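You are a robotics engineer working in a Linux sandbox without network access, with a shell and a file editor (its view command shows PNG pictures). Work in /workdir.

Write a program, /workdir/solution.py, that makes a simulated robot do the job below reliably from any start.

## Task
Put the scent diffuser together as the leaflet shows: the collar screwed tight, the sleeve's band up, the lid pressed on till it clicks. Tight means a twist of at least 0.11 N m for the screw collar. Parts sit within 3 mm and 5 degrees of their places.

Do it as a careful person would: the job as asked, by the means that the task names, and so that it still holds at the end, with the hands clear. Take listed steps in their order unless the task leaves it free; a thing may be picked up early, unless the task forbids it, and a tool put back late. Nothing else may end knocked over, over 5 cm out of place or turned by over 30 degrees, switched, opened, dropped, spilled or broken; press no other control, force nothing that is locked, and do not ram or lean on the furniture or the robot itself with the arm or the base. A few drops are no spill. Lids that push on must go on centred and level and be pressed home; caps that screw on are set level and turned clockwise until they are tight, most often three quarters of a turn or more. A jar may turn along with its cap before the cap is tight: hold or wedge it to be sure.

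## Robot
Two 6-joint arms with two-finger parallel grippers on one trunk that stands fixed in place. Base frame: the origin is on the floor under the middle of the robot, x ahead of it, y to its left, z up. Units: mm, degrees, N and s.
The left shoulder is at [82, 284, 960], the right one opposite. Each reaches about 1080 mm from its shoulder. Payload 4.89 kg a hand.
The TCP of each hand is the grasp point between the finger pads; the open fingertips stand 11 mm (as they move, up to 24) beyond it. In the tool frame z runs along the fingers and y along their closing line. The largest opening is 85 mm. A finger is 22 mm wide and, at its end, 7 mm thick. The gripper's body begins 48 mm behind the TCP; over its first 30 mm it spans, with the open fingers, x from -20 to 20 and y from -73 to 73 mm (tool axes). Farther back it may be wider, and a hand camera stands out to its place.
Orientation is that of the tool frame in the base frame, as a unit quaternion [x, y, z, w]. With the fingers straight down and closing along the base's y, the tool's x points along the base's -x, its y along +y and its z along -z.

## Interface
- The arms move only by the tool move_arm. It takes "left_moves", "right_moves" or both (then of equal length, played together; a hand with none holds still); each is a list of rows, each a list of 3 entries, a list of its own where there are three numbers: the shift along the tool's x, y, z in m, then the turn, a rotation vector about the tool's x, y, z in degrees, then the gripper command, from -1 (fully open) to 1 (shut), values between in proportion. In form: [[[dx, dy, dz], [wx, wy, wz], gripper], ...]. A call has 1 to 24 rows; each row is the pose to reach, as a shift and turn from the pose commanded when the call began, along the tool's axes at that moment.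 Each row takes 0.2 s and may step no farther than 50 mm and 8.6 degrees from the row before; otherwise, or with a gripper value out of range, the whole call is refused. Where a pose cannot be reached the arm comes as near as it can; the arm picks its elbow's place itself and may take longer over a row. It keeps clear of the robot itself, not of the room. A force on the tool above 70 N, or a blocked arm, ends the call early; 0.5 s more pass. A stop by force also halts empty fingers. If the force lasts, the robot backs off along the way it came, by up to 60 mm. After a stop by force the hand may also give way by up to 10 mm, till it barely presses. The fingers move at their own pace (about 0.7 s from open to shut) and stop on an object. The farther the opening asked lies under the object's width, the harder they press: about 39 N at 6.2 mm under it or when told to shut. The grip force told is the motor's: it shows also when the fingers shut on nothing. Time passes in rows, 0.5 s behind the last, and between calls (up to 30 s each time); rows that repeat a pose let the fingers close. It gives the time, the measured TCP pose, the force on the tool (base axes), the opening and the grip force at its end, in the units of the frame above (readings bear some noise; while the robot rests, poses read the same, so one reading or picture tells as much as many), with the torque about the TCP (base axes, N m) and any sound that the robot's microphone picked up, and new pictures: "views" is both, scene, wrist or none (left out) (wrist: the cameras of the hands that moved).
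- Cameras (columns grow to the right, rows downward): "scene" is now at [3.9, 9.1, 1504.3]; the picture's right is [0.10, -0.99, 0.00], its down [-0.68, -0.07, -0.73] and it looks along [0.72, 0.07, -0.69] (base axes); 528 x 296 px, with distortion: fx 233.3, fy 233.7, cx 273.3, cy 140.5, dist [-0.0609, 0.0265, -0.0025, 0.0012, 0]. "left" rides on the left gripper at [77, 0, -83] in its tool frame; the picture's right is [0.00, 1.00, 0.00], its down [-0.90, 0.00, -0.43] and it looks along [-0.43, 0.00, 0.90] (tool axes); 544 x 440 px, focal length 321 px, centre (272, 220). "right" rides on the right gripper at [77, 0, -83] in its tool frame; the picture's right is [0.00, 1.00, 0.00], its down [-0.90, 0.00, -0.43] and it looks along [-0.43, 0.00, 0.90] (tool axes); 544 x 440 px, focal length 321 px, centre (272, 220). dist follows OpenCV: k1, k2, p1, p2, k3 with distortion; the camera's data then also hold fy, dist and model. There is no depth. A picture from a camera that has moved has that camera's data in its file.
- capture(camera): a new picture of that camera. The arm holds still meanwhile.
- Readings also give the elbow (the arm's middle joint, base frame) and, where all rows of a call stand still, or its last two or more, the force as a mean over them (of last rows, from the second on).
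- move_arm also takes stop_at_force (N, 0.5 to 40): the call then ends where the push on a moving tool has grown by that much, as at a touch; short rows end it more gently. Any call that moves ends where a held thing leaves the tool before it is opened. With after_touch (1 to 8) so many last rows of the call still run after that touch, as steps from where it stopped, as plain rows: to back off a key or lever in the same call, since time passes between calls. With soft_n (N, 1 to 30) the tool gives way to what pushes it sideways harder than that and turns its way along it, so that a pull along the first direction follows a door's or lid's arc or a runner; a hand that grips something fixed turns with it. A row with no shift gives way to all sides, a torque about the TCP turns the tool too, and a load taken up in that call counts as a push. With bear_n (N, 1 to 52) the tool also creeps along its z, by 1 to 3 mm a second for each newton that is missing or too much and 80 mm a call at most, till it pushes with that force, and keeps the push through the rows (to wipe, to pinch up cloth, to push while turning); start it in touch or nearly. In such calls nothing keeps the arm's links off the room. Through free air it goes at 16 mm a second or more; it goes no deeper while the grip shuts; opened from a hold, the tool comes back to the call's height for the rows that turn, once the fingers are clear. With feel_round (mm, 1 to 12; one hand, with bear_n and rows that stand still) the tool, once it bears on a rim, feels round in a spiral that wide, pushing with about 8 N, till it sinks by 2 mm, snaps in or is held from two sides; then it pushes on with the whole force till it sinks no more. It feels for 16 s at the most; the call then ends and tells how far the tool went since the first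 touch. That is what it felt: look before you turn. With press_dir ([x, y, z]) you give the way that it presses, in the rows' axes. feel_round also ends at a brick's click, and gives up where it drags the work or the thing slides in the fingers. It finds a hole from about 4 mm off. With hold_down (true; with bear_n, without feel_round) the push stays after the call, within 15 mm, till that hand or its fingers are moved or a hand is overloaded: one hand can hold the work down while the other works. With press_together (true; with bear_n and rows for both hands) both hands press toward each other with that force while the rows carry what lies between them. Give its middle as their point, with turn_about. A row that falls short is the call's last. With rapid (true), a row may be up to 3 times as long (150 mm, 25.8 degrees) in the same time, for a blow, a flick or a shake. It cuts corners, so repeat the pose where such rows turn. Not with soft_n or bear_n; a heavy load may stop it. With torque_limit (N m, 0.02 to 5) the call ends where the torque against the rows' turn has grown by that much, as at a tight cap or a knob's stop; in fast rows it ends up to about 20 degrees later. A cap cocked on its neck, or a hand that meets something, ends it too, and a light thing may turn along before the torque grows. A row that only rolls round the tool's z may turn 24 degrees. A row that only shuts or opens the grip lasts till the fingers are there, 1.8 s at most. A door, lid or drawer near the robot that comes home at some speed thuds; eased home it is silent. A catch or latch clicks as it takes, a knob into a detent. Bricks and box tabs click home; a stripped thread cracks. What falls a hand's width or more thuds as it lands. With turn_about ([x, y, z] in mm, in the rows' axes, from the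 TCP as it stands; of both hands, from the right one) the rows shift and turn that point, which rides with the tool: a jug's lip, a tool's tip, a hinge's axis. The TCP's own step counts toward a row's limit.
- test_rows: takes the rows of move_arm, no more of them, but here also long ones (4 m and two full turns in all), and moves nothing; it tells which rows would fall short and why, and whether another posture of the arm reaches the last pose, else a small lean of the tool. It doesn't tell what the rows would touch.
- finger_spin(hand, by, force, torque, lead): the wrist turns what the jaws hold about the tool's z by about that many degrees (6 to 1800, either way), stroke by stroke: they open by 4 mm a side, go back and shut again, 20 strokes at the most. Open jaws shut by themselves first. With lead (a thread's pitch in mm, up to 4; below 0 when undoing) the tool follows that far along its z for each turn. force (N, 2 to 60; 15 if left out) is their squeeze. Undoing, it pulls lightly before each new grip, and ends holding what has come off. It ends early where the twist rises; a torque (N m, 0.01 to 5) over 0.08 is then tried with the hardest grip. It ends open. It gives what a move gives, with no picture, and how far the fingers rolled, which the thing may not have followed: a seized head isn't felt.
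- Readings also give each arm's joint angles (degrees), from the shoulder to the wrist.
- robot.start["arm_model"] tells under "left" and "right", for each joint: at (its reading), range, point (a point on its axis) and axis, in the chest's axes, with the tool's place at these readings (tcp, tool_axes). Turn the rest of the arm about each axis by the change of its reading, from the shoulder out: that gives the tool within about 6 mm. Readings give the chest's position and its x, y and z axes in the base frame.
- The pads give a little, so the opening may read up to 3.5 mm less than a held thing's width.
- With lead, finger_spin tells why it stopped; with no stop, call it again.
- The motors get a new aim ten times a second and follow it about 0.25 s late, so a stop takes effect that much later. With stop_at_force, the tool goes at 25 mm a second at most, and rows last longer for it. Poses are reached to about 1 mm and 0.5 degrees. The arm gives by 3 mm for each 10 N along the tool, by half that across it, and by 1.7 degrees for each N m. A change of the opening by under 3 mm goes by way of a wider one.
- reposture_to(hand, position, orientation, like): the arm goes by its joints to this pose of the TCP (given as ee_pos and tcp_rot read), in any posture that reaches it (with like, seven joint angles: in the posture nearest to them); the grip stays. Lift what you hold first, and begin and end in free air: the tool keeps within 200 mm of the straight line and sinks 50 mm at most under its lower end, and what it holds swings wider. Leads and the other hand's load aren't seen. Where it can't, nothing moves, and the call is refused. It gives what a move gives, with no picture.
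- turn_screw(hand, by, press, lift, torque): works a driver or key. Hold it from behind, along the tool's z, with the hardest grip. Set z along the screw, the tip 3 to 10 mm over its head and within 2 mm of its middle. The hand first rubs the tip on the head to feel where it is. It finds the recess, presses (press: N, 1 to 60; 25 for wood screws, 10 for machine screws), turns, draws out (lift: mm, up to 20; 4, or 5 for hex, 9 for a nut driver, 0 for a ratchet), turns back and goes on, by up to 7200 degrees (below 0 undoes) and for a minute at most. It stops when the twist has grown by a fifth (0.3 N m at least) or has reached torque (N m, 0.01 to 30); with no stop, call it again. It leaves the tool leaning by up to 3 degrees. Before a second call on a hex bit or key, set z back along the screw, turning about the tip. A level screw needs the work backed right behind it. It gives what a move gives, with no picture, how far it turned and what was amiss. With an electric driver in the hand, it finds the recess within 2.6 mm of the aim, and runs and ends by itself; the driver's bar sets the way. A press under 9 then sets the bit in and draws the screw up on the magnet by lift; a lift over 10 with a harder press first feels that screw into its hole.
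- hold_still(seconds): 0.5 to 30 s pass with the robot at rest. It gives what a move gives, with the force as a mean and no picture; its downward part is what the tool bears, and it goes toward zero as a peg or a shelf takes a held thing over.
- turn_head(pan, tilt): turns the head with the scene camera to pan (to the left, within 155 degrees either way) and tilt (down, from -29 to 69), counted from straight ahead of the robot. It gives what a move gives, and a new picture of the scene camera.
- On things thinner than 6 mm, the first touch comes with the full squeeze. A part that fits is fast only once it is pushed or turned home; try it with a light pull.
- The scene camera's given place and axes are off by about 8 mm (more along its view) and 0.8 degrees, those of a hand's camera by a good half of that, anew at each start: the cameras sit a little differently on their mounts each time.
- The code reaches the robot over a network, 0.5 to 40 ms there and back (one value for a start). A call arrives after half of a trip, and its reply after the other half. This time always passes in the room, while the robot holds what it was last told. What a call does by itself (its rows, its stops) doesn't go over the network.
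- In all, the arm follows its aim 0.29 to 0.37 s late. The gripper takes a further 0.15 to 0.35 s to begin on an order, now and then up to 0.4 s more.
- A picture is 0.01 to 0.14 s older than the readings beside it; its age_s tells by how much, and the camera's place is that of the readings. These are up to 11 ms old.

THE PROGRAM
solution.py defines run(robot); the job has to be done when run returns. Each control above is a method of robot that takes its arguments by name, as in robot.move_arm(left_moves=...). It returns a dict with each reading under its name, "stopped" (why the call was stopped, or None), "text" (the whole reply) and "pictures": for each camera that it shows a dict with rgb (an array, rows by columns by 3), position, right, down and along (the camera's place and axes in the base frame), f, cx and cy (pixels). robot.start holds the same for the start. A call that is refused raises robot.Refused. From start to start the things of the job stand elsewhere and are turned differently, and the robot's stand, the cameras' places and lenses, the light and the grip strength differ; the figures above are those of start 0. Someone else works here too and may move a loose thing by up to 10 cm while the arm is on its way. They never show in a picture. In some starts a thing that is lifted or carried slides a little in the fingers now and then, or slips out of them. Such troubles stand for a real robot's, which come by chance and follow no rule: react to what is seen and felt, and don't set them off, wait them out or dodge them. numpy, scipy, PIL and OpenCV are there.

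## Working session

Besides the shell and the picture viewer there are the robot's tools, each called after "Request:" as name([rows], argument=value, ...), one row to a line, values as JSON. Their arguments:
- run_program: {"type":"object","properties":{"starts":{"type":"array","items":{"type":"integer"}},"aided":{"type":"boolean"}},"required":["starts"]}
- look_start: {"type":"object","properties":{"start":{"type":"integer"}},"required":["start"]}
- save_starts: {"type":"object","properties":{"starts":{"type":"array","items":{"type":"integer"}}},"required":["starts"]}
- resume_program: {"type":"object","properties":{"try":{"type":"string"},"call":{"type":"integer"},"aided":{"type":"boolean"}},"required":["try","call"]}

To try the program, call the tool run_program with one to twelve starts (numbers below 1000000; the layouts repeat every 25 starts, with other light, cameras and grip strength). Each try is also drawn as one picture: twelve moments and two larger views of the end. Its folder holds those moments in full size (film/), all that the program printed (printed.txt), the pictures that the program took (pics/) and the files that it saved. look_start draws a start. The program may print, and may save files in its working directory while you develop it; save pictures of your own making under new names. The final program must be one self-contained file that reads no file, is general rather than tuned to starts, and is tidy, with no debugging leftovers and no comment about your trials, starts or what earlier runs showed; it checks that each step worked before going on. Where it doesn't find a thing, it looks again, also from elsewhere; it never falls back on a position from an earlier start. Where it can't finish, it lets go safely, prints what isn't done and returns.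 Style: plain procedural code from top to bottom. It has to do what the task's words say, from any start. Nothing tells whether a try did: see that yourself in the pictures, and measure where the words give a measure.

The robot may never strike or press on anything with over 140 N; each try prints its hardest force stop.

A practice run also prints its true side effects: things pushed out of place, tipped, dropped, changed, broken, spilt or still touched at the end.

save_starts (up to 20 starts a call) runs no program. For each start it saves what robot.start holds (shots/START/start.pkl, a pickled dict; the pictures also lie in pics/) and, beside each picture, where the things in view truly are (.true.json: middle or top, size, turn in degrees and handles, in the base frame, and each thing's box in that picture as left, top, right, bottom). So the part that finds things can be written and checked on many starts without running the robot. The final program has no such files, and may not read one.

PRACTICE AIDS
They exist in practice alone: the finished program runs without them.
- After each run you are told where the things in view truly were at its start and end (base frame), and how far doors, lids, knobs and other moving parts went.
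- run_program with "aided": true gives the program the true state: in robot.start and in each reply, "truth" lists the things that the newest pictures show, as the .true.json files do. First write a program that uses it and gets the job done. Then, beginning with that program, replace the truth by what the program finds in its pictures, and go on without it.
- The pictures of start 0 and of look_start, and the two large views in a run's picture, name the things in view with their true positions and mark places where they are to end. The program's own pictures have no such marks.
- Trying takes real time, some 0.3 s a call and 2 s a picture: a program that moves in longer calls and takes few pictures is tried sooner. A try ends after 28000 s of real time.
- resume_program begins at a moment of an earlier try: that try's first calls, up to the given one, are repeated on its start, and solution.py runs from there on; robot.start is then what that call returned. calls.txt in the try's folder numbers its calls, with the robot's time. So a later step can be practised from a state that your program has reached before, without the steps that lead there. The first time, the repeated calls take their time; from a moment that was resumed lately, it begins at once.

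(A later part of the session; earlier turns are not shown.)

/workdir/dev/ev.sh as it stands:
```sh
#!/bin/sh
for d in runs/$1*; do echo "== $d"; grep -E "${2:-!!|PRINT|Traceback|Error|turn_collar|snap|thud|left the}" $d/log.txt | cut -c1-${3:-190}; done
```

```bash
cd /workdir; for s in 114 119 122; do n=$(grep -m1 'did not close' runs/038_start$s/log.txt | awk '{print $1}'); sh dev/ev.sh 038_start$s '.' 150 | awk -v n=$n '$1>=n-14 && $1<=n+16'; done; sh dev/ev.sh 038 'turn_collar|snap' 130 | grep -v '^==' | cut -c1-130 | awk '{print}' | head -40
```

```text
113   237 measure base [-0.9 -0.4 -0.6] lean 0.0/0 yaw 0.6 0.77 
113   237 check_seat nozzle off [ 0.59 -0.74  0.94] truth [-0.4 -0.1  0.6] lean 0.2/0 
113   237 plan_mounting collar ('right', 34, 389, 0) 
117   246 measure collar [0.  0.4 0.5] lean 0.0/0 0.86 
119   249 measure collar [-0.   0.3  0.5] lean 0.0/0 0.86 
120   253 !! TRUTH collar moved [ 51. -18.   0.] to [712.0, 8.0, 747.0] tilt 0 -> 0 down 
124   258 PRINT Setback: the fingers did not close on the collar as they should
140   283 search collar [ 0.2  0.2 -0.3] lean 0.0/0 0.89 
140   283 plan_mounting collar ('right', 19, 390, 0) 
182   439 measure base [-1.   0.4 -0.8] lean 0.0/0 yaw -0.8 0.67 
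186   447 measure sleeve [-0.6 -0.1  0.5] lean 0.0/0 0.77 
188   451 measure sleeve [-0.6 -0.1  0.4] lean 0.0/0 0.78 
189   455 !! TRUTH sleeve moved [-72. -25.   0.] to [677.0, 109.0, 787.0] tilt 0 -> 0 down 
192   459 PRINT Setback: the fingers did not close on the sleeve as they should
204   481 search sleeve [-0.   0.1  0.7] lean 0.0/0 0.87 (3s)
204   481 plan_mounting sleeve ('left', 28, -15, 0) 
208   494 measure base [-0.8  0.4 -0.8] lean 0.0/0 yaw 4.9 0.68 
109   242 measure base [-0.5 -0.3 -0.6] lean 0.0/0 yaw 1.2 0.78 
109   242 check_seat nozzle off [-0.48  0.13  0.63] truth [ 0.1 -0.1  0.3] lean 0.3/0 
109   242 plan_mounting collar ('right', 36, 45, 0) 
114   251 measure collar [ 0.2 -0.1  0.3] lean 0.0/0 0.86 
116   254 measure collar [ 0.3 -0.3  0.1] lean 0.0/0 0.88 
117   258 !! TRUTH collar moved [-41.  89.   0.] to [777.0, 144.0, 747.0] tilt 0 -> 0 down 
123   266 PRINT Setback: the fingers did not close on the collar as they should
136   289 search collar [ 0.3 -0.4 -0.2] lean 0.0/0 0.90 
136   289 plan_mounting collar ('left', 83, -15, -10) 
193   420 turn_collar True 0.2 grip 24.0 
249   539    call right [766.8, -96.7, 887.4] F [-2.5, -0.5, 11.0] T [-0.2, -0.06, -0.04] gap 55.1 snap  {'bear_n': 12}
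208   481 turn_collar True 0.2 grip 39.1 
260   590    call right [678.4, -46.7, 886.6] F [-3.6, -3.2, 16.9] T [-0.06, 0.08, 0.0] gap 55.6 snap  {'bear_n': 17}
242   490 turn_collar True 0.2 grip 38.3 
307   605    call right [837.9, -50.1, 887.3] F [2.2, 1.3, 10.8] T [-0.01, 0.01, 0.01] gap 55.2 snap  {'bear_n': 12}
201   451 turn_collar True 0.2 grip 35.9 
300   656    call left [732.3, -48.6, 886.6] F [-2.5, 1.8, 12.1] T [0.02, 0.07, 0.03] gap 55.4 snap  {'bear_n': 12}
301   724 turn_collar True 0.2 grip 39.7 
369   853    call right [813.6, -164.5, 887.6] F [-3.3, -3.5, 15.4] T [-0.02, 0.02, -0.01] gap 55.2 snap  {'bear_n': 17}
198   431 turn_collar True 0.2 grip 22.9 
287   629    call right [755.2, -64.4, 888.0] F [-3.3, -1.3, 11.1] T [-0.09, 0.02, -0.01] gap 54.8 snap  {'bear_n': 12}
180   430 turn_collar True 0.2 grip 34.8 
246   566    call left [849.3, -0.7, 889.3] F [-4.7, 2.0, 17.7] T [0.05, 0.08, 0.0] gap 54.9 snap  {'bear_n': 17}
170   411 turn_collar True 0.2 grip 36.5 
260   604    call right [720.4, -57.6, 888.5] F [-1.1, 1.6, 11.4] T [0.07, 0.09, -0.03] gap 55.0 snap  {'bear_n': 12}
193   436 turn_collar True 0.2 grip 43.4 
254   561    call right [909.2, -132.5, 887.9] F [-2.7, 0.8, 11.2] T [-0.18, 0.02, -0.01] gap 55.3 snap  {'bear_n': 12}
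176   431 turn_collar True 0.2 grip 41.3 
237   558    call left [803.8, -32.5, 887.4] F [-1.6, 0.5, 12.2] T [0.16, 0.02, 0.01] gap 54.8 snap  {'bear_n': 12}
243   518 turn_collar True 0.2 grip 40.7 
308   651    call right [784.4, -53.3, 888.6] F [-3.2, -1.0, 11.8] T [-0.09, 0.12, -0.03] gap 54.8 snap  {'bear_n': 12}
174   409 turn_collar True 0.2 grip 33.4 
235   532    call left [633.6, -218.5, 887.9] F [-2.8, 2.8, 13.0] T [-0.03, 0.16, 0.02] gap 55.4 snap  {'bear_n': 12}
```

```bash
cd /workdir && ls && cat dev/build.sh && wc -l src/*.py && awk 'length>120 {print FILENAME": "FNR}' src/[a-y]*.py
```

```text
dev
pics
runs
shots
solution.py
src
start0
cd /workdir; if [ "$1" = final ]; then cat src/[a-y]_*.py > solution.py; else cat src/[a-z]_*.py > solution.py; fi; python3 -m pyflakes solution.py 2>/dev/null; python3 -c "import ast;ast.parse(open('solution.py').read())"; wc -l solution.py
  210 src/a_shapes.py
  224 src/b_vision.py
  294 src/c_find.py
  243 src/d_move.py
  153 src/e_look.py
  571 src/f_job.py
  112 src/z_harness.py
 1807 total
```

```bash
cd /workdir && cat src/a_shapes.py src/b_vision.py
```

```text
"""Puts the scent diffuser together: flask, nozzle, collar, sleeve and lid, in that order.

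Lengths are in mm and angles in degrees. A pose is a 4 x 4 matrix in the base frame. A part's own
frame lies in the middle of its foot, with z along its axis. `job` holds all that is known so far.
"""
from functools import cache
from itertools import combinations, product
from types import SimpleNamespace

import cv2
import numpy as np
from scipy.optimize import least_squares
from scipy.spatial.transform import Rotation

SIDE = {'left': 1, 'right': -1}
OTHER = {'left': 'right', 'right': 'left'}
UP = np.array([0.0, 0.0, 1.0])
SHOULDER = {'left': np.array([60, 286]), 'right': np.array([60, -286])}  # seen from above

# Each thing as pieces: form, half width, bottom, top, colour. A piece without a colour is a hollow.
SHAPES = {
    'base': [('round', 51.7, 0, 37.5, 'wood'), ('round', 29.2, 29.5, 38, None), ('square', 16.7, 10, 30, None)],
    'block': [('square', 24.8, 0, 50, 'wood'), ('round', 3, 5, 51, None)],
    'flask': [('round', 8.9, 51, 66, 'red'), ('square', 15.7, 44, 51, 'red'), ('square', 15.7, 25, 44, 'white'),
              ('square', 15.7, 0, 25, 'glass'), ('round', 4.4, 5, 67, None)],
    'nozzle': [('round', 1.85, 0, 43, 'white'), ('round', 8.5, 43, 45, 'white'), ('round', 5.9, 45, 70, 'white')],
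    'collar': [('round', 13.7, 0, 15, 'brass'), ('round', 6.1, 0, 16, None), ('round', 9.5, -1, 12, None)],
    'sleeve': [('round', 28, 0, 78.5, 'white'), ('round', 28, 78.5, 86.2, 'teal'), ('round', 28, 86.2, 95, 'white'),
               ('round', 24.8, -1, 96, None)],
    'lid': [('round', 24.6, 0, 7, 'wood'), ('round', 27.6, 7, 19, 'wood'), ('round', 7, 19, 29, 'wood')],
}
# The rims that show as edges in a picture: form, half width, height.
RIMS = {
    'base': [('round', 51.9, 1), ('round', 51.5, 37.3), ('round', 29, 36.8), ('round', 29.2, 29.9),
             ('square', 16.6, 29.4), ('square', 16.7, 10.5)],
    'block': [('square', 24.8, 0.7), ('square', 24.9, 50)],
    'flask': [('square', 15.6, 0.8), ('square', 15.9, 51), ('round', 8.9, 51.5), ('round', 8.9, 66),
              ('round', 4.6, 66)],
    'nozzle': [('round', 1.8, 0.5), ('round', 8.5, 43.2), ('round', 8.4, 45.2), ('round', 6, 45.2),
               ('round', 4.7, 70), ('round', 1, 70.2)],
    'collar': [('round', 13.9, 0.6), ('round', 9.5, 0), ('round', 13.6, 15), ('round', 6.1, 15)],
    'sleeve': [('round', 27.8, 0), ('round', 25, 0), ('round', 28, 78.5), ('round', 28, 86.2), ('round', 28, 95),
               ('round', 24.8, 94.8)],
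    'lid': [('round', 24.6, 0), ('round', 27.7, 6.8), ('round', 27.6, 18.7), ('round', 11.9, 21.3), ('round', 7, 29),
            ('round', 2.7, 29.4)],
}
BODY = {'flask': 51, 'collar': 15, 'sleeve': 95}  # the length of those bodies that look much alike either way round
LABEL = 12.6, 25, 46.4  # half width, bottom and top of the label on each face of the flask

ORDER = ['flask', 'nozzle', 'collar', 'sleeve', 'lid']
WIDTH = {'flask': 32, 'nozzle': 12, 'collar': 27.5, 'sleeve': 55.7, 'lid': 55}  # where the fingers hold it
FINGER_FLOOR = {'flask': 31, 'nozzle': 48, 'collar': 2.5, 'sleeve': 52, 'lid': 9}  # the fingers stay above this
SEAT = {'flask': 10, 'nozzle': 33, 'collar': 73, 'sleeve': 30, 'lid': 119}  # its foot over the base's, when set on
HOME = {**SEAT, 'collar': 67, 'lid': 118}  # the same, when screwed or pressed home
MOUTH = {'flask': 20, 'nozzle': 43, 'collar': 18, 'sleeve': 8, 'lid': 6}  # how far over its seat the fit begins
RISE = {'flask': 24, 'nozzle': 24, 'collar': 24, 'sleeve': 52, 'lid': 24}  # room under it while it is carried


class Setback(Exception):
    """A step did not work out and has to be begun again."""


# ---------------------------------------------------------------- geometry

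def pose_of(position=(0, 0, 0), rotation=np.eye(3)):
    pose = np.eye(4)
    pose[:3, :3], pose[:3, 3] = rotation, position
    return pose


def turn(axes, *angles):
    return Rotation.from_euler(axes, angles if len(angles) > 1 else angles[0], degrees=True).as_matrix()


def nudge(step):
    """The pose that is three shifts and a rotation vector away from the origin."""
    return pose_of(step[:3], Rotation.from_rotvec(step[3:], degrees=True).as_matrix())


def step_of(pose):
    return np.r_[pose[:3, 3], Rotation.from_matrix(pose[:3, :3]).as_rotvec(degrees=True)]


def shifted(poses, shift):
    poses = np.array(poses)
    poses[..., :3, 3] += shift
    return poses


def outward(pose, points):
    return np.asarray(points) @ pose[:3, :3].T + pose[:3, 3]


def inward(pose, points):
    return (np.asarray(points) - pose[:3, 3]) @ pose[:3, :3]


def unit(vectors):
    return vectors / (np.linalg.norm(vectors, axis=-1, keepdims=True) + 1e-9)


def lean(pose):
    return np.degrees(np.arccos(np.clip(pose[2, 2], -1, 1)))


def lies(pose):
    return 8 < lean(pose) < 172


def alike(pose, other):
    return np.linalg.norm((pose - other)[:3, 3]) < 12 and pose[:3, 2] @ other[:3, 2] > 0.9


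def bearing(vector):
    return np.degrees(np.arctan2(vector[1], vector[0]))


def wrapped(angle, period=360):
    return (angle + period / 2) % period - period / 2


def scene(job, **assumed):
    """The poses of all things whose places are known or assumed. Mounted parts go along with the base."""
    things = {**job.things, **assumed}
    mounted = {name: things['base'] @ place for name, place in job.mounted.items() if 'base' in things}
    return {**mounted, **things}


def without(things, *names):
    return {name: pose for name, pose in things.items() if name not in names}


def seat_of(job, name, heights=SEAT):
    return shifted(job.things['base'], UP * heights[name])


def height_of(name):
    return max(top for _, _, _, top, colour in SHAPES[name] if colour)


def middle_of(name, pose):
    return outward(pose, UP * height_of(name) / 2)


def spun(name, pose, angle):
    """The pose turned about the vertical through the thing's middle."""
    pivot = pose_of(middle_of(name, pose))
    return pivot @ pose_of(rotation=turn('z', angle)) @ np.linalg.inv(pivot) @ pose


def flipped(name, pose):
    """The pose with the two ends of the thing's body swapped."""
    return pose @ pose_of(UP * BODY[name], turn('x', 180))


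def distance_to(name, pose, points):
    """How far the points lie outside a thing; below zero inside it."""
    x, y, z = np.moveaxis(inward(pose, points), -1, 0)
    radial = {'round': np.hypot(x, y), 'square': np.maximum(abs(x), abs(y))}
    distance = np.inf
    for form, half, bottom, top, colour in SHAPES[name]:
        piece = np.maximum(radial[form] - half, np.maximum(bottom - z, z - top))
        distance = np.minimum(distance, piece) if colour else np.maximum(distance, -piece)
    return distance


def segment(start, end, spacing=2.5):
    count = max(2, int(np.linalg.norm(np.subtract(end, start)) / spacing))
    points = np.linspace(start, end, count + 2)[1:-1]
    return np.hstack([points, np.tile(unit(np.subtract(end, start)), (count, 1))])


def polygon(corners):
    return [segment(corners[k - 1], corners[k]) for k in range(len(corners))]


def outline(name, eye):
    """Points on a thing's edges, each with its tangent, for an eye in the thing's own frame."""
    square = np.array([[1, 1], [-1, 1], [-1, -1], [1, -1]])
    lines = []
    for form, half, z in RIMS[name]:
        if form == 'round':
            a = np.linspace(0, 2 * np.pi, int(8 + 2.5 * half), endpoint=False)
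            lines.append(np.c_[half * np.cos(a), half * np.sin(a), z + 0 * a, -np.sin(a), np.cos(a), 0 * a])
        else:
            lines += polygon(np.c_[half * square, [z] * 4])
    for form, half, bottom, top, colour in SHAPES[name]:
        graze = np.arccos(min(1, half / (np.hypot(eye[0], eye[1]) + 1e-9)))
        sides = np.radians(bearing(eye)) + np.array([graze, -graze])
        corners = half * (np.c_[np.cos(sides), np.sin(sides)] if form == 'round' else square)
        if colour and top - bottom > 3:
            lines += [segment([*corner, bottom], [*corner, top]) for corner in corners]
    if name == 'flask':
        half, bottom, top = LABEL
        label = np.array([[16, -half, bottom], [16, half, bottom], [16, half, top], [16, -half, top]])
        lines += [line for quarter in range(4) for line in polygon(label @ turn('z', 90 * quarter))]
    return np.vstack(lines)


def fingertip(gap):
    """How far the fingertips stand beyond the TCP at this opening."""
    return np.sqrt(57 ** 2 - (gap / 2 - 4.5) ** 2) - 32


def pad_outline(gap):
    """Points on those edges of the fingers' pads that a hand's camera sees, each with its tangent."""
    x, inner, outer, tip, root = 9.6, gap / 2 - 0.3, gap / 2 + 8.1, fingertip(gap) - 1.3, fingertip(gap) - 36.3
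    corners = np.array([(-x, inner, root), (-x, inner, tip), (x, inner, tip), (x, outer, tip), (x, outer, root),
                        (x, inner, root)])
    return np.vstack([segment(*corners[k:k + 2] * [1, side, 1], 1.5) for k, side in product(range(5), (1, -1))])


# ---------------------------------------------------------------- pictures

CAMERA = pose_of([77, 0, -83.3], turn('zy', 90, -25.45))  # where a hand's camera is meant to sit in the tool frame
EDGE = 0.03  # the relative change of brightness from pixel to pixel that counts as an edge


def make_view(reply, hand):
    """A hand camera's picture with all that is needed to measure in it."""
    picture = reply['pictures'][hand]
    rgb = picture['rgb'].astype(np.float32)
    tone = cv2.GaussianBlur(rgb, (0, 0), 0.6) / (cv2.GaussianBlur(rgb.mean(2), (0, 0), 8)[..., None] + 15)
    dx, dy = (cv2.Sobel(tone, cv2.CV_32F, a, 1 - a, scale=1 / 8) for a in (1, 0))
    slopes = np.dstack([(dx * dx).mean(2), 2 * (dx * dy).mean(2), (dy * dy).mean(2)])
    return SimpleNamespace(hand=hand, f=picture['f'], centre=np.array([picture['cx'], picture['cy']]),
                           rgb=picture['rgb'], tone=tone, slopes=cv2.GaussianBlur(slopes, (0, 0), 0.8),
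                           tool=tool_pose(reply, hand), gap=reply[hand + '_finger_gap'], load=None)


def tool_pose(reply, hand):
    return pose_of(reply[hand + '_ee_pos'], Rotation.from_quat(reply[hand + '_tcp_rot']).as_matrix())


def camera_of(job, view):
    return view.tool @ CAMERA @ job.mount[view.hand]


def project(job, view, points):
    seen = inward(camera_of(job, view), points)
    return seen[..., :2] / np.maximum(seen[..., 2:], 1) * view.f + view.centre


def rays(view, camera, pixels):
    return unit(np.insert((pixels - view.centre) / view.f, 2, 1, axis=-1) @ camera[:3, :3].T)


def sample(image, pixels):
    """The image's values between its pixels; zero outside it."""
    shape = pixels.shape[:-1] + image.shape[2:]
    if not pixels.size:
        return np.zeros(shape)
    where = pixels.reshape(len(pixels), -1, 2).astype(np.float32)
    return cv2.remap(image, where, None, cv2.INTER_LINEAR).reshape(shape)


def blank_out(job, view, mask, points):
    cv2.fillConvexPoly(mask, cv2.convexHull(project(job, view, points).astype(np.int32)), 0)


def clear_of_fingers(job, view, with_load=True):
    """One where the picture shows the room and zero where it shows the gripper or its load."""
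    half, tip = view.gap / 2, fingertip(view.gap)
    pad = [(11, half, tip), (11, half + 7, tip), (11, half, tip - 38), (11, half + 14, tip - 38)]
    link = [(12, half, tip - 38), (12, half + 16, tip - 34), (16, 14, -85), (16, 73, -85), (16, half + 33, -52)]
    hulls = [np.vstack([np.multiply(piece, (1, side, 1)), np.multiply(piece, (-1, side, 1))])
             for piece, side in product((pad, link), (1, -1))]
    mask = np.ones(view.rgb.shape[:2], np.float32)
    for corners in hulls + ([view.load] if with_load and view.load is not None else []):
        blank_out(job, view, mask, outward(view.tool, corners))
    return cv2.erode(mask, np.ones((5, 5)), borderValue=0)


# ---------------------------------------------------------------- fitting shapes to edges

def edge_normals(job, view, points, tangents):
    along = project(job, view, points + tangents) - project(job, view, points)
    return unit(along[:, ::-1] * [-1, 1])


def visible_edges(job, view, name, pose):
    """The edge points of a thing that this view shows, and the edges' normals in the picture."""
    eye = camera_of(job, view)[:3, 3]
    edges = outline(name, inward(pose, eye))
    points, tangents = outward(pose, edges[:, :3]), edges[:, 3:] @ pose[:3, :3].T
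    shown = sample(clear_of_fingers(job, view, name != job.held), project(job, view, points)) > 0.99
    sight = points[:, None] + unit(eye - points)[:, None] * np.arange(2, 130, 1.6)[:, None]
    for other, where in scene(job, **{name: pose}).items():
        if np.linalg.norm((where - pose)[:3, 3]) < 200:
            shown[shown] = distance_to(other, where, sight[shown]).min(1, initial=1) > -0.4
    return points[shown], edge_normals(job, view, points[shown], tangents[shown])


def edge_strength(job, view, points, normals):
    """From zero to one: how clear an edge the picture has at these points, across these normals."""
    slopes = sample(view.slopes, project(job, view, points))
    nx, ny = normals.T
    across = slopes[..., 0] * nx * nx + slopes[..., 1] * nx * ny + slopes[..., 2] * ny * ny
    contrast = np.maximum(2 * across - slopes[..., 0] - slopes[..., 2], 0)
    return contrast / (contrast + EDGE ** 2)


def edge_offsets(job, view, points, normals, reach):
    """How far along its normal the picture's edge lies from each point, and how much that counts."""
    steps = np.arange(-reach - 1, reach + 1.01, 0.5)
    profile = sample(view.tone, project(job, view, points)[:, None] + normals[:, None] * steps[:, None])
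    slope = np.sqrt(((profile[:, 2:] - profile[:, :-2]) ** 2).mean(2))
    before, here, after = slope[:, :-2], slope[:, 1:-1], slope[:, 2:]
    peaks = here * (here > before) * (here >= after) * np.exp(-(steps[2:-2] / reach) ** 2)
    best = np.arange(len(points)), peaks.argmax(1)
    between = 0.25 * (before - after)[best] / np.minimum((before + after - 2 * here)[best], -1e-6)
    weight = (peaks[best] > 0) * here[best] ** 2 / (here[best] ** 2 + 0.06 ** 2)
    return steps[2:-2][best[1]] + np.clip(between, -0.5, 0.5), weight


def edge_equations(job, view, name, pose, pivot, reach):
    """Weighted linear equations for a nudge of the thing about the pivot and of the camera on its mount."""
    points, normals = visible_edges(job, view, name, pose)
    offsets, weight = edge_offsets(job, view, points, normals, reach)
    camera = camera_of(job, view)
    seen = inward(camera, points)
    pull = view.f / seen[:, 2:] * np.c_[normals, -(normals * seen[:, :2]).sum(1) / seen[:, 2]]
    pull_there = pull @ camera[:3, :3].T @ pivot[:3, :3]
    rows = np.c_[pull_there, np.radians(np.cross(inward(pivot, points), pull_there)),
                 -pull, -np.radians(np.cross(seen, pull)), offsets]
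    return rows * np.sqrt(weight / (1 + (3 * offsets / reach) ** 2))[:, None]


def refine(job, views, name, pose, freedom, axes=np.eye(3)):
    """Draws a pose onto the pictures' edges; freedom tells how far it may shift and turn about the axes."""
    total, stiffness = np.zeros(6), np.diag(np.maximum(freedom, 1e-3) ** -2.0)
    for reach in (3, 2.5, 2, 1.5, 1.5):
        pivot = pose_of(middle_of(name, pose), axes)
        rows = np.vstack([edge_equations(job, view, name, pose, pivot, reach) for view in views])
        step = np.linalg.solve(rows[:, :6].T @ rows[:, :6] + stiffness, rows[:, :6].T @ rows[:, 12] - stiffness @ total)
        total += step
        pose = pivot @ nudge(step) @ np.linalg.inv(pivot) @ pose
    return pose


def best_nudge(job, views, name, pose, choices, axes=np.eye(3)):
    """Tries all combinations of the choices for the six ways to move and gives the pose that fits best."""
    steps = np.array(list(product(*choices)), float)
    turns = Rotation.from_rotvec(steps[:, 3:], degrees=True).as_matrix()
    pivot = pose_of(middle_of(name, pose), axes)
    score = np.zeros(len(steps))
    for view in views:
        points, normals = visible_edges(job, view, name, pose)
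        moved = inward(pivot, points) @ turns.transpose(0, 2, 1) + steps[:, None, :3]
        score += edge_strength(job, view, outward(pivot, moved), normals).sum(1)
    return pivot @ nudge(steps[score.argmax()]) @ np.linalg.inv(pivot) @ pose


def support(job, views, name, pose):
    """The share of a thing's edges that the pictures bear out."""
    found = np.concatenate([edge_strength(job, view, *visible_edges(job, view, name, pose)) for view in views])
    return found.sum() / (len(found) + 10)


# ---------------------------------------------------------------- calibrating the hands' cameras

def feature_pairs(views):
    """Spots that two pictures have in common, for every pair of pictures."""
    sift = cv2.SIFT_create(contrastThreshold=0.01, enable_precise_upscale=True)
    spots = [sift.detectAndCompute(cv2.cvtColor(view.rgb, cv2.COLOR_RGB2GRAY), None) for view in views]
    pairs = []
    for (a, (keys_a, marks_a)), (b, (keys_b, marks_b)) in combinations(zip(views, spots), 2):
        if min(len(keys_a), len(keys_b)) < 5 or np.linalg.norm(((a.tool - b.tool) @ CAMERA)[:3, 3]) < 30:
            continue
        at_a, at_b = cv2.KeyPoint_convert(keys_a), cv2.KeyPoint_convert(keys_b)
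        possible = abs(ray_miss(np.eye(4), a, b, at_a[:, None], at_b[None])) < 9
        nearest = cv2.BFMatcher().knnMatch(marks_a, marks_b, k=2, mask=possible.astype(np.uint8), compactResult=True)
        both = np.array([(at_a[two[0].queryIdx], at_b[two[0].trainIdx]) for two in nearest if len(two) == 2
                         and two[0].distance < min(0.65 * two[1].distance, 250) and keys_a[two[0].queryIdx].size < 8])
        if len(both) >= 3:
            pairs.append((a, b, *both[np.linalg.norm(both[:, 0] - both[:, 1], axis=1) > 4].transpose(1, 0, 2)))
    return pairs


def ray_miss(mount, a, b, pixels_a, pixels_b):
    """By how many pixels the rays to a spot in two views miss each other."""
    first, second = a.tool @ CAMERA @ mount, b.tool @ CAMERA @ mount
    baseline = unit((second - first)[:3, 3])
    ray_a, ray_b = rays(a, first, pixels_a), rays(b, second, pixels_b)
    across_a, across_b = np.cross(baseline, ray_a), np.cross(baseline, ray_b)
    return a.f * (across_a * ray_b).sum(-1) / np.sqrt((across_a ** 2).sum(-1) + (across_b ** 2).sum(-1))


def calibrate(job, hand, views):
    """Finds how a hand's camera really sits, from its view of the fingers and the spots common to its pictures."""
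    pairs, pads = feature_pairs(views), pad_outline(views[0].gap)
    blend = {key: np.mean([vars(view)[key] for view in views], 0) for key in ('tone', 'slopes')}
    fingers = SimpleNamespace(**{**vars(views[0]), **blend, 'tool': np.eye(4)})
    job.mount[hand], points = np.eye(4), pads[:, :3]
    normals = edge_normals(job, fingers, points, pads[:, 3:])
    shifts = np.array(list(product(range(-12, 13), range(-12, 13), range(-20, 21))))
    likeness = edge_strength(job, fingers, points - (shifts @ CAMERA[:3, :3].T)[:, None], normals).mean(1)
    spread, step = np.array([4, 4, 6, 0.4, 0.4, 0.4]), np.r_[shifts[likeness.argmax()], 0, 0, 0]

    def misses(step, scale):
        job.mount[hand] = nudge(step)
        pad_misses = ((project(job, fingers, points) - found) * normals).sum(1) * np.sqrt(weight)
        raw = np.concatenate([ray_miss(job.mount[hand], *pair) for pair in pairs] + 3 * [pad_misses])
        return np.r_[np.arctan(raw / scale) * scale / 0.6, step / spread]

    job.mount[hand] = nudge(step)
    for scale in (3, 1.5, 0.7):
        offsets, weight = edge_offsets(job, fingers, points, normals, max(scale, 2))
        found = project(job, fingers, points) + normals * offsets[:, None]
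        fit = least_squares(misses, step, x_scale=spread, args=(scale,))
        step, job.mount[hand] = fit.x, nudge(fit.x)
    job.mount_weight[hand] = fit.jac.T @ fit.jac / 4 + np.diag(spread ** -2.0)


def calibrate_on_parts(job, hand, views):
    """Fits a camera's mount and the places of the standing things to its pictures, all together."""
    things = job.things
    size = 6 * len(things) + 6
    drift = np.zeros(size)
    prior = np.diag(np.tile([0.01, 0.01, 0.01, 1e6, 1e6, 0.01], len(things) + 1))
    prior[-6:, -6:] = job.mount_weight[hand]
    for reach in (5, 4, 3, 2, 1.5, 1.5):
        normal, target = prior.copy(), -prior @ drift
        pivots = [pose_of(middle_of(name, pose)) for name, pose in things.items()]
        for (k, name), view in product(enumerate(things), views):
            rows = edge_equations(job, view, name, things[name], pivots[k], reach)
            columns = np.r_[6 * k:6 * k + 6, size - 6:size]
            normal[np.ix_(columns, columns)] += rows[:, :12].T @ rows[:, :12]
            target[columns] += rows[:, :12].T @ rows[:, 12]
        steps = np.linalg.solve(normal, target)
        drift += steps
        for name, pivot, step in zip(things, pivots, steps.reshape(-1, 6)):
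            things[name] = pivot @ nudge(step) @ np.linalg.inv(pivot) @ things[name]
        job.mount[hand] = job.mount[hand] @ nudge(steps[-6:])
```

```bash
cd /workdir && cat src/c_find.py
```

```text
# ---------------------------------------------------------------- finding things

# Colours as ranges of log(red / green), log(green / blue), their difference and log(brightness),
# each counted from the table's own.
COLOURS = {
    'table': [(-0.045, 0.045), (-0.06, 0.06), (-1, 1), (-1.0, 0.5)],
    'wood': [(0.055, 0.24), (0.02, 0.38), (-0.16, 0.07), (-1.3, 0.5)],
    'red': [(0.0, 1.5), (-0.3, 0.6), (0.08, 1.5), (-3, -0.25)],
    'brass': [(-0.15, 0.3), (0.15, 1.5), (-1.5, -0.19), (-1.6, 1.5)],
    'white': [(-0.24, -0.03), (-0.3, -0.035), (-0.12, 0.15), (-1.0, 1.5)],
}
# The leans at which each thing can rest on the table.
LEANS = {'base': [0], 'block': [0], 'flask': [0, 90], 'nozzle': [0, 96], 'collar': [0, 180, 90],
         'sleeve': [0, 180, 90], 'lid': [0, 180, 155, 90]}
PLAIN = ['base', 'block', 'sleeve', 'lid']  # large things that can have the table's colour in some light
NOZZLE_IN_BLOCK = 7  # height of the nozzle's foot over the table
SURE = 0.56  # the share of its edges that must show for a thing to count as seen
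SURE_ON_SEAT = {'flask': 0.55, 'nozzle': 0.64, 'collar': 0.62, 'sleeve': 0.55, 'lid': 0.45}  # the seat has edges too
WORKPLACE = np.array([780, 0])  # the middle of the ground that both hands reach from above
CELL, CELLS, LEVELS = 4, 240, 40  # the grid around it in which things are sought
GRID = WORKPLACE + CELL * (np.dstack(np.meshgrid(range(CELLS), range(CELLS))) - CELLS // 2)


def tints(view):
    logs = np.log(cv2.GaussianBlur(view.rgb.astype(np.float32), (0, 0), 1) + 8)
    red, blue = logs[..., 0] - logs[..., 1], logs[..., 1] - logs[..., 2]
    return np.dstack([red, blue, red - blue, logs.mean(2)])


def grid_to_picture(job, view, height):
    """The homography that takes the cells of the grid, at this height, into the picture."""
    lens = np.array([[view.f, 0, view.centre[0]], [0, view.f, view.centre[1]], [0, 0, 1]])
    matrix = lens @ np.linalg.inv(camera_of(job, view))[:3]
    return np.c_[matrix[:, :2] * CELL, matrix @ [*GRID[0, 0], height, 1]]


def from_above(job, view, image, height):
    """An image laid onto the grid as if all that it shows lay at this height."""
    plane = grid_to_picture(job, view, height)
    ahead = plane[2, 0] * np.arange(CELLS) + plane[2, 1] * np.arange(CELLS)[:, None] + plane[2, 2] > 1
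    laid = cv2.warpPerspective(image, plane, (CELLS, CELLS), flags=cv2.INTER_LINEAR | cv2.WARP_INVERSE_MAP)
    return ahead[..., None] * np.atleast_3d(laid)


def table_tint(job, views):
    """The table's colour for each cell of the grid: the commonest warm one nearby, followed as the light changes."""
    laid = np.array([from_above(job, view, tints(view) * clear_of_fingers(job, view)[..., None], job.table)
                     for view in views])
    lit = laid[..., 3] > 3.6
    cells, weights = laid[lit], (lit * np.exp(-(np.linalg.norm(GRID - WORKPLACE, axis=2) / 170) ** 2))[lit]
    red, blue = cells[:, 0], cells[:, 1]
    weights *= red + blue > np.percentile(red + blue, 25) + 0.08
    counts, reds, blues = np.histogram2d(red, blue, 80, [(-0.3, 0.5)] * 2, weights=weights)
    i, j = np.unravel_index(cv2.GaussianBlur(counts, (0, 0), 2).argmax(), counts.shape)
    tint = np.median(cells[np.hypot(red - reds[i], blue - blues[j]) < 0.05], 0)
    for _ in range(8):
        alike = (abs(laid - tint) < [0.03, 0.04, 0.04, 0.35]).all(3, keepdims=True).astype(np.float32)
        total, count = (cv2.GaussianBlur(image.sum(0), (0, 0), 50 / CELL) for image in (laid * alike, alike))
        tint = (total + 0.01 * tint) / (count[..., None] + 0.01)
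    return tint


def colour_mask(job, view, colour):
    low, high = np.transpose(COLOURS[colour])
    tint = tints(view) - cv2.warpPerspective(job.tint[view.hand], grid_to_picture(job, view, job.table),
                                             view.rgb.shape[1::-1], borderMode=cv2.BORDER_REPLICATE)
    return ((tint > low) & (tint < high)).all(2).astype(np.float32)


def table_height(job, views):
    """The height at which the grain of the table lies alike in all views."""
    grains = []
    for view in views:
        grain = cv2.GaussianBlur(view.tone.mean(2), (0, 0), 1.2) - cv2.GaussianBlur(view.tone.mean(2), (0, 0), 4)
        bare = cv2.erode(colour_mask(job, view, 'table') * clear_of_fingers(job, view), np.ones((3, 3)))
        grains.append(np.clip(grain, -0.02, 0.02) * bare)
    heights, likeness = job.table + np.arange(-130, 130, 2), []
    for height in heights:
        laid = np.array([from_above(job, view, grain, height) for view, grain in zip(views, grains)])
        likeness.append((laid.sum(0) ** 2).sum() / ((laid ** 2).sum() + 1e-9))
    if max(likeness) < 1.9:
        raise Setback('the pictures of the table do not agree')
    return heights[np.argmax(likeness)]


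def votes(job, views, masks, levels, things):
    """For each cell of the grid: how many views show it within their masks, and how many show it at all.

    Where a view shows one of the given things, it does not count."""
    counts = np.zeros((levels, CELLS, CELLS, 2), np.float32)
    for view, mask in zip(views, masks):
        clear = clear_of_fingers(job, view)
        for name, pose in things.items():
            blank_out(job, view, clear, outward(pose, outline(name, UP)[:, :3]))
        image = np.dstack([mask * clear, clear])
        for level in range(levels):
            counts[level] += from_above(job, view, image, job.table + level * CELL)
    return counts[..., 0], counts[..., 1]


def table_mask(job, view):
    """The largest patch of the picture that has the table's colour and is not crossed by edges."""
    plain = colour_mask(job, view, 'table') * (view.slopes[..., 0] + view.slopes[..., 2] < EDGE ** 2)
    _, patches = cv2.connectedComponents(cv2.morphologyEx(plain, cv2.MORPH_OPEN, np.ones((3, 3))).astype(np.uint8))
    return (patches == 1 + np.bincount(patches.ravel(), minlength=2)[1:].argmax()).astype(np.float32)


def bare_table(job, views):
    shown, seen = (counts[0] for counts in votes(job, views, [table_mask(job, view) for view in views], 1, {}))
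    return (shown > 0.9) & (shown > 0.15 * seen)


def map_table(job, views):
    """Notes for each cell how far it lies from anything that is neither bare table nor a known thing."""
    bare = bare_table(job, views)
    points = np.dstack([GRID, np.full((CELLS, CELLS), job.table + 3)])
    for name, pose in job.things.items():
        bare |= distance_to(name, pose, points) < 22
    bare = cv2.morphologyEx(bare.astype(np.uint8), cv2.MORPH_CLOSE, np.ones((7, 7)))
    job.room = CELL * cv2.distanceTransform(bare, cv2.DIST_L2, 5)


def room_at(job, points):
    i, j = np.moveaxis(np.clip((points[..., :2] - GRID[0, 0]) / CELL + 0.5, 0, CELLS - 1).astype(int), -1, 0)
    return job.room[j, i]


def resting(name, tilt, heading):
    """The pose in which a thing rests at this lean with its middle over the origin."""
    pose = pose_of(rotation=turn('yz', tilt, heading))
    lowest = outward(pose, outline(name, UP)[:, :3])[:, 2].min() if tilt else -NOZZLE_IN_BLOCK * (name == 'nozzle')
    return shifted(pose, [*-middle_of(name, pose)[:2], -lowest])


@cache
def stencil(name, lying):
    """Points within the pieces that have a thing's main colour, and points in a shell around the thing.

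    Upright glass mirrors the table; it shows its colour only when it lies."""
    points = np.random.default_rng(0).uniform([-64, -64, -12], [64, 64, 108], (200000, 3))
    x, y, z = points.T
    inside, gap = False, np.inf
    for form, half, bottom, top, colour in SHAPES[name]:
        if colour and half > 3:
            beyond = np.maximum(np.hypot(x, y) - half, np.maximum(bottom - z, z - top))
            inside |= (beyond < -1) & (colour == SHAPES[name][0][4] or colour == 'glass' and lying)
            gap = np.minimum(gap, beyond - 0.2 * half * (form == 'square'))
    return points[inside][:100], points[(gap > 5) & (gap < 11)][:180]


def colour_share(job, views, name, *props):
    """For each cell of the grid: from zero to one, how well the views agree that it has a thing's main colour.

    The known things are left out of the pictures, but for the props, on which the thing may rest."""
    masks = [colour_mask(job, view, SHAPES[name][0][4]) for view in views]
    shown, seen = votes(job, views, masks, LEVELS, without(scene(job), name, *props))
    return (shown / (seen + 0.3)) ** 3


def colour_scores(share, name, poses, spots):
    """How well the colours fit a thing in each of these poses over each of these spots of the grid."""
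    strides = np.array([1, CELLS, CELLS ** 2])
    starts = (spots - GRID[0, 0]) // CELL @ strides[:2]
    groups, scores = stencil(name, lies(poses[0])), []
    for pose in poses:
        cells = [np.rint(outward(pose, group) / CELL).astype(int) for group in groups]
        inside, around = (share.take((group[group[:, 2] >= 0] @ strides)[:, None] + starts, mode='clip').mean(0)
                          for group in cells)
        scores.append(inside - around)
    return np.array(scores)


def vacancy(job, views, name):
    """For each cell of the grid: from zero to one, whether a thing could have its middle there."""
    ground = (bare_table(job, views) | (job.room > 0)).astype(np.float32)
    vacant = np.minimum(2 * cv2.GaussianBlur(ground, (0, 0), 45 / CELL), 1)
    for other, pose in job.things.items():
        if {name, other} != {'block', 'nozzle'}:
            reach = 55 if other == 'base' else 22
            vacant *= np.linalg.norm(GRID - middle_of(other, pose)[:2], axis=2) > reach
    return vacant * (np.linalg.norm(abs(GRID) - SHOULDER['left'], axis=2) < 1000)


def resting_poses(job, views, name, tilt):
    """Poses of a thing at rest on the table at this lean that fit the colours in the views, each with a score."""
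    poses = [resting(name, tilt, heading) for heading in (range(0, 360, 20) if tilt % 180 else [0])]
    vacant = vacancy(job, views, name)
    spots, found = GRID[vacant > 0.1], []
    scores = colour_scores(colour_share(job, views, name, 'block'), name, poses, spots) * vacant[vacant > 0.1]
    for _ in range(min(3, len(spots))):
        peak = scores.max(0)
        near = np.linalg.norm(spots - spots[peak.argmax()], axis=1) < (48 if tilt % 180 else 36)
        for pose, layer in zip(poses, scores * near):
            if layer.max() > max(0.1, peak.max() / 2):
                found.append((layer.max(), shifted(pose, [*spots[layer.argmax()], job.table])))
        scores[:, near] = -1
    return found


def propped_poses(job, views, name, point):
    """Poses at any lean near a point that fit the views, for a part that rests on or against something."""
    share = colour_share(job, views, name, 'block', 'base')
    spots, near, found = GRID[np.linalg.norm(GRID - point[:2], axis=2) < 75], np.arange(-4, 4.1, 2), []
    for tilt in range(0, 181, 20):
        for heading in np.linspace(0, 360, int(1 + 17 * np.sin(np.radians(tilt))), endpoint=False):
            poses = [shifted(resting(name, tilt, heading), UP * lift) for lift in range(0, 45, CELL)]
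            scores = colour_scores(share, name, poses, spots)
            level, spot = np.unravel_index(scores.argmax(), scores.shape)
            found.append((scores.max(), shifted(poses[level], [*spots[spot], job.table])))
    least = max(0.1, 0.6 * max(score for score, _ in found))
    found = [(score, best_nudge(job, views, name, pose, [near, near, near, [0], [0], [0]]))
             for score, pose in found if score > least]
    found.sort(key=lambda pair: -rated(job, views, name, pair[1], pair[0]).merit)
    choices = 3 * [near[1:-1]] + 2 * [(-8, 0, 8)] + [range(-45, 45, 10) if name == 'flask' else [0]]
    found = [(score, best_nudge(job, views, name, pose, choices, pose[:3, :3])) for score, pose in found[:6]]
    return [(score, refine(job, views, name, pose, [3, 3, 3, 8, 8, 8])) for score, pose in found]


def scanned_poses(job, views, name):
    """The upright poses on the table that fit the edges in the views best, whatever the colours, scored zero."""
    shifts, tiles = np.arange(-32, 32, 2), np.s_[8::16, 8::16]
    poses = [shifted(resting(name, 0, 0), [*spot, job.table])
             for spot in GRID[tiles][vacancy(job, views, name)[tiles] > 0.3]]
    poses = [best_nudge(job, views, name, pose, [shifts, shifts, [0], [0], [0], [0]]) for pose in poses]
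    return [(0, pose) for pose in sorted(poses, key=lambda pose: -rated(job, views, name, pose, 0).share)[:3]]


def fit_nearby(job, views, name, pose, play):
    """The pose within this play of a thing at rest that fits the pictures best."""
    shifts = np.arange(-play, play + 0.1, 1.5)
    lying = lies(pose)
    square = any(form == 'square' for form, *_ in SHAPES[name])
    angles = (-8, 0, 8) if lying else range(-45, 45, 9) if square and play > 6 else [0]
    tried = [best_nudge(job, views, name, spun(name, pose, angle), [shifts, shifts, [0], [0], [0], [0]])
             for angle in angles]
    pose = max(tried, key=lambda one: support(job, views, name, one))
    return refine(job, views, name, pose, [5, 5, 0 if name == 'base' else 2, 3 * lying, 3 * lying, 10])


def rated(job, views, name, pose, score):
    """A pose with its colour score, the share of its edges that show and its merit from both.

    The share is cut where the pose lies within another thing or has failed a close look before."""
    points = outward(pose, outline(name, UP)[:, :3])
    clashes = sum((distance_to(other, where, points) < -4).mean() > 0.1
                  for other, where in without(job.things, name).items())
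    doubts = sum(other == name and alike(pose, where) for other, where in job.doubted)
    share = support(job, views, name, pose) - clashes - 0.07 * doubts
    return SimpleNamespace(pose=pose, score=score, share=share, merit=share + score / 3 + 0.02 * (lean(pose) < 5))


def special_poses(job, name):
    """Where a thing may be whatever the colours say: where it is supposed to be, in its block, or on its seat."""
    poses = [job.things[name]] if name in job.things else []
    if name == 'nozzle' and 'block' in job.things:
        poses.append(shifted(job.things['block'], UP * NOZZLE_IN_BLOCK))
    if name == ORDER[min(len(job.mounted), 4)] and 'base' in job.things:
        poses.append(seat_of(job, name))
    return [(0.3, pose) for pose in poses]


def share_needed(job, name, fit, close):
    """How much of a thing's edges must show. From afar less will do if its colour fits, most of all for the block."""
    needed = SURE + 0.03 if close or not fit.score else SURE - (0.14 if name == 'block' else 0.04)
    seated = name in ORDER and 'base' in job.things and alike(fit.pose, seat_of(job, name))
    return max(needed, SURE_ON_SEAT[name]) if seated else needed


def search(job, views, name, near=None):
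    """Where a thing is according to these views, or None. Unlikely poses are tried only while it is in doubt.

    For close views of a point, given as near, it may also be propped up there."""
    fits = []

    def consider(candidates):
        fits.extend(rated(job, views, name, fit_nearby(job, views, name, pose, 9), score) for score, pose in candidates)

    def in_doubt():
        return all(fit.share < SURE + 0.1 for fit in fits)

    consider(resting_poses(job, views, name, 0) + special_poses(job, name))
    if name in PLAIN and in_doubt():
        consider(scanned_poses(job, views, name))
    for tilt in LEANS[name][1:]:
        if tilt == 180 or in_doubt():
            consider(resting_poses(job, views, name, tilt))
    if near is not None and in_doubt():
        fits += [rated(job, views, name, pose, score) for score, pose in propped_poses(job, views, name, near)]
    for fit in sorted(fits, key=lambda fit: -fit.merit)[:3 * (name in BODY)]:
        fits.append(rated(job, views, name, fit_nearby(job, views, name, flipped(name, fit.pose), 3), fit.score))
    fits = [fit for fit in fits if fit.share > share_needed(job, name, fit, near is not None)]
    return max(fits, key=lambda fit: fit.merit).pose if fits else None
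```

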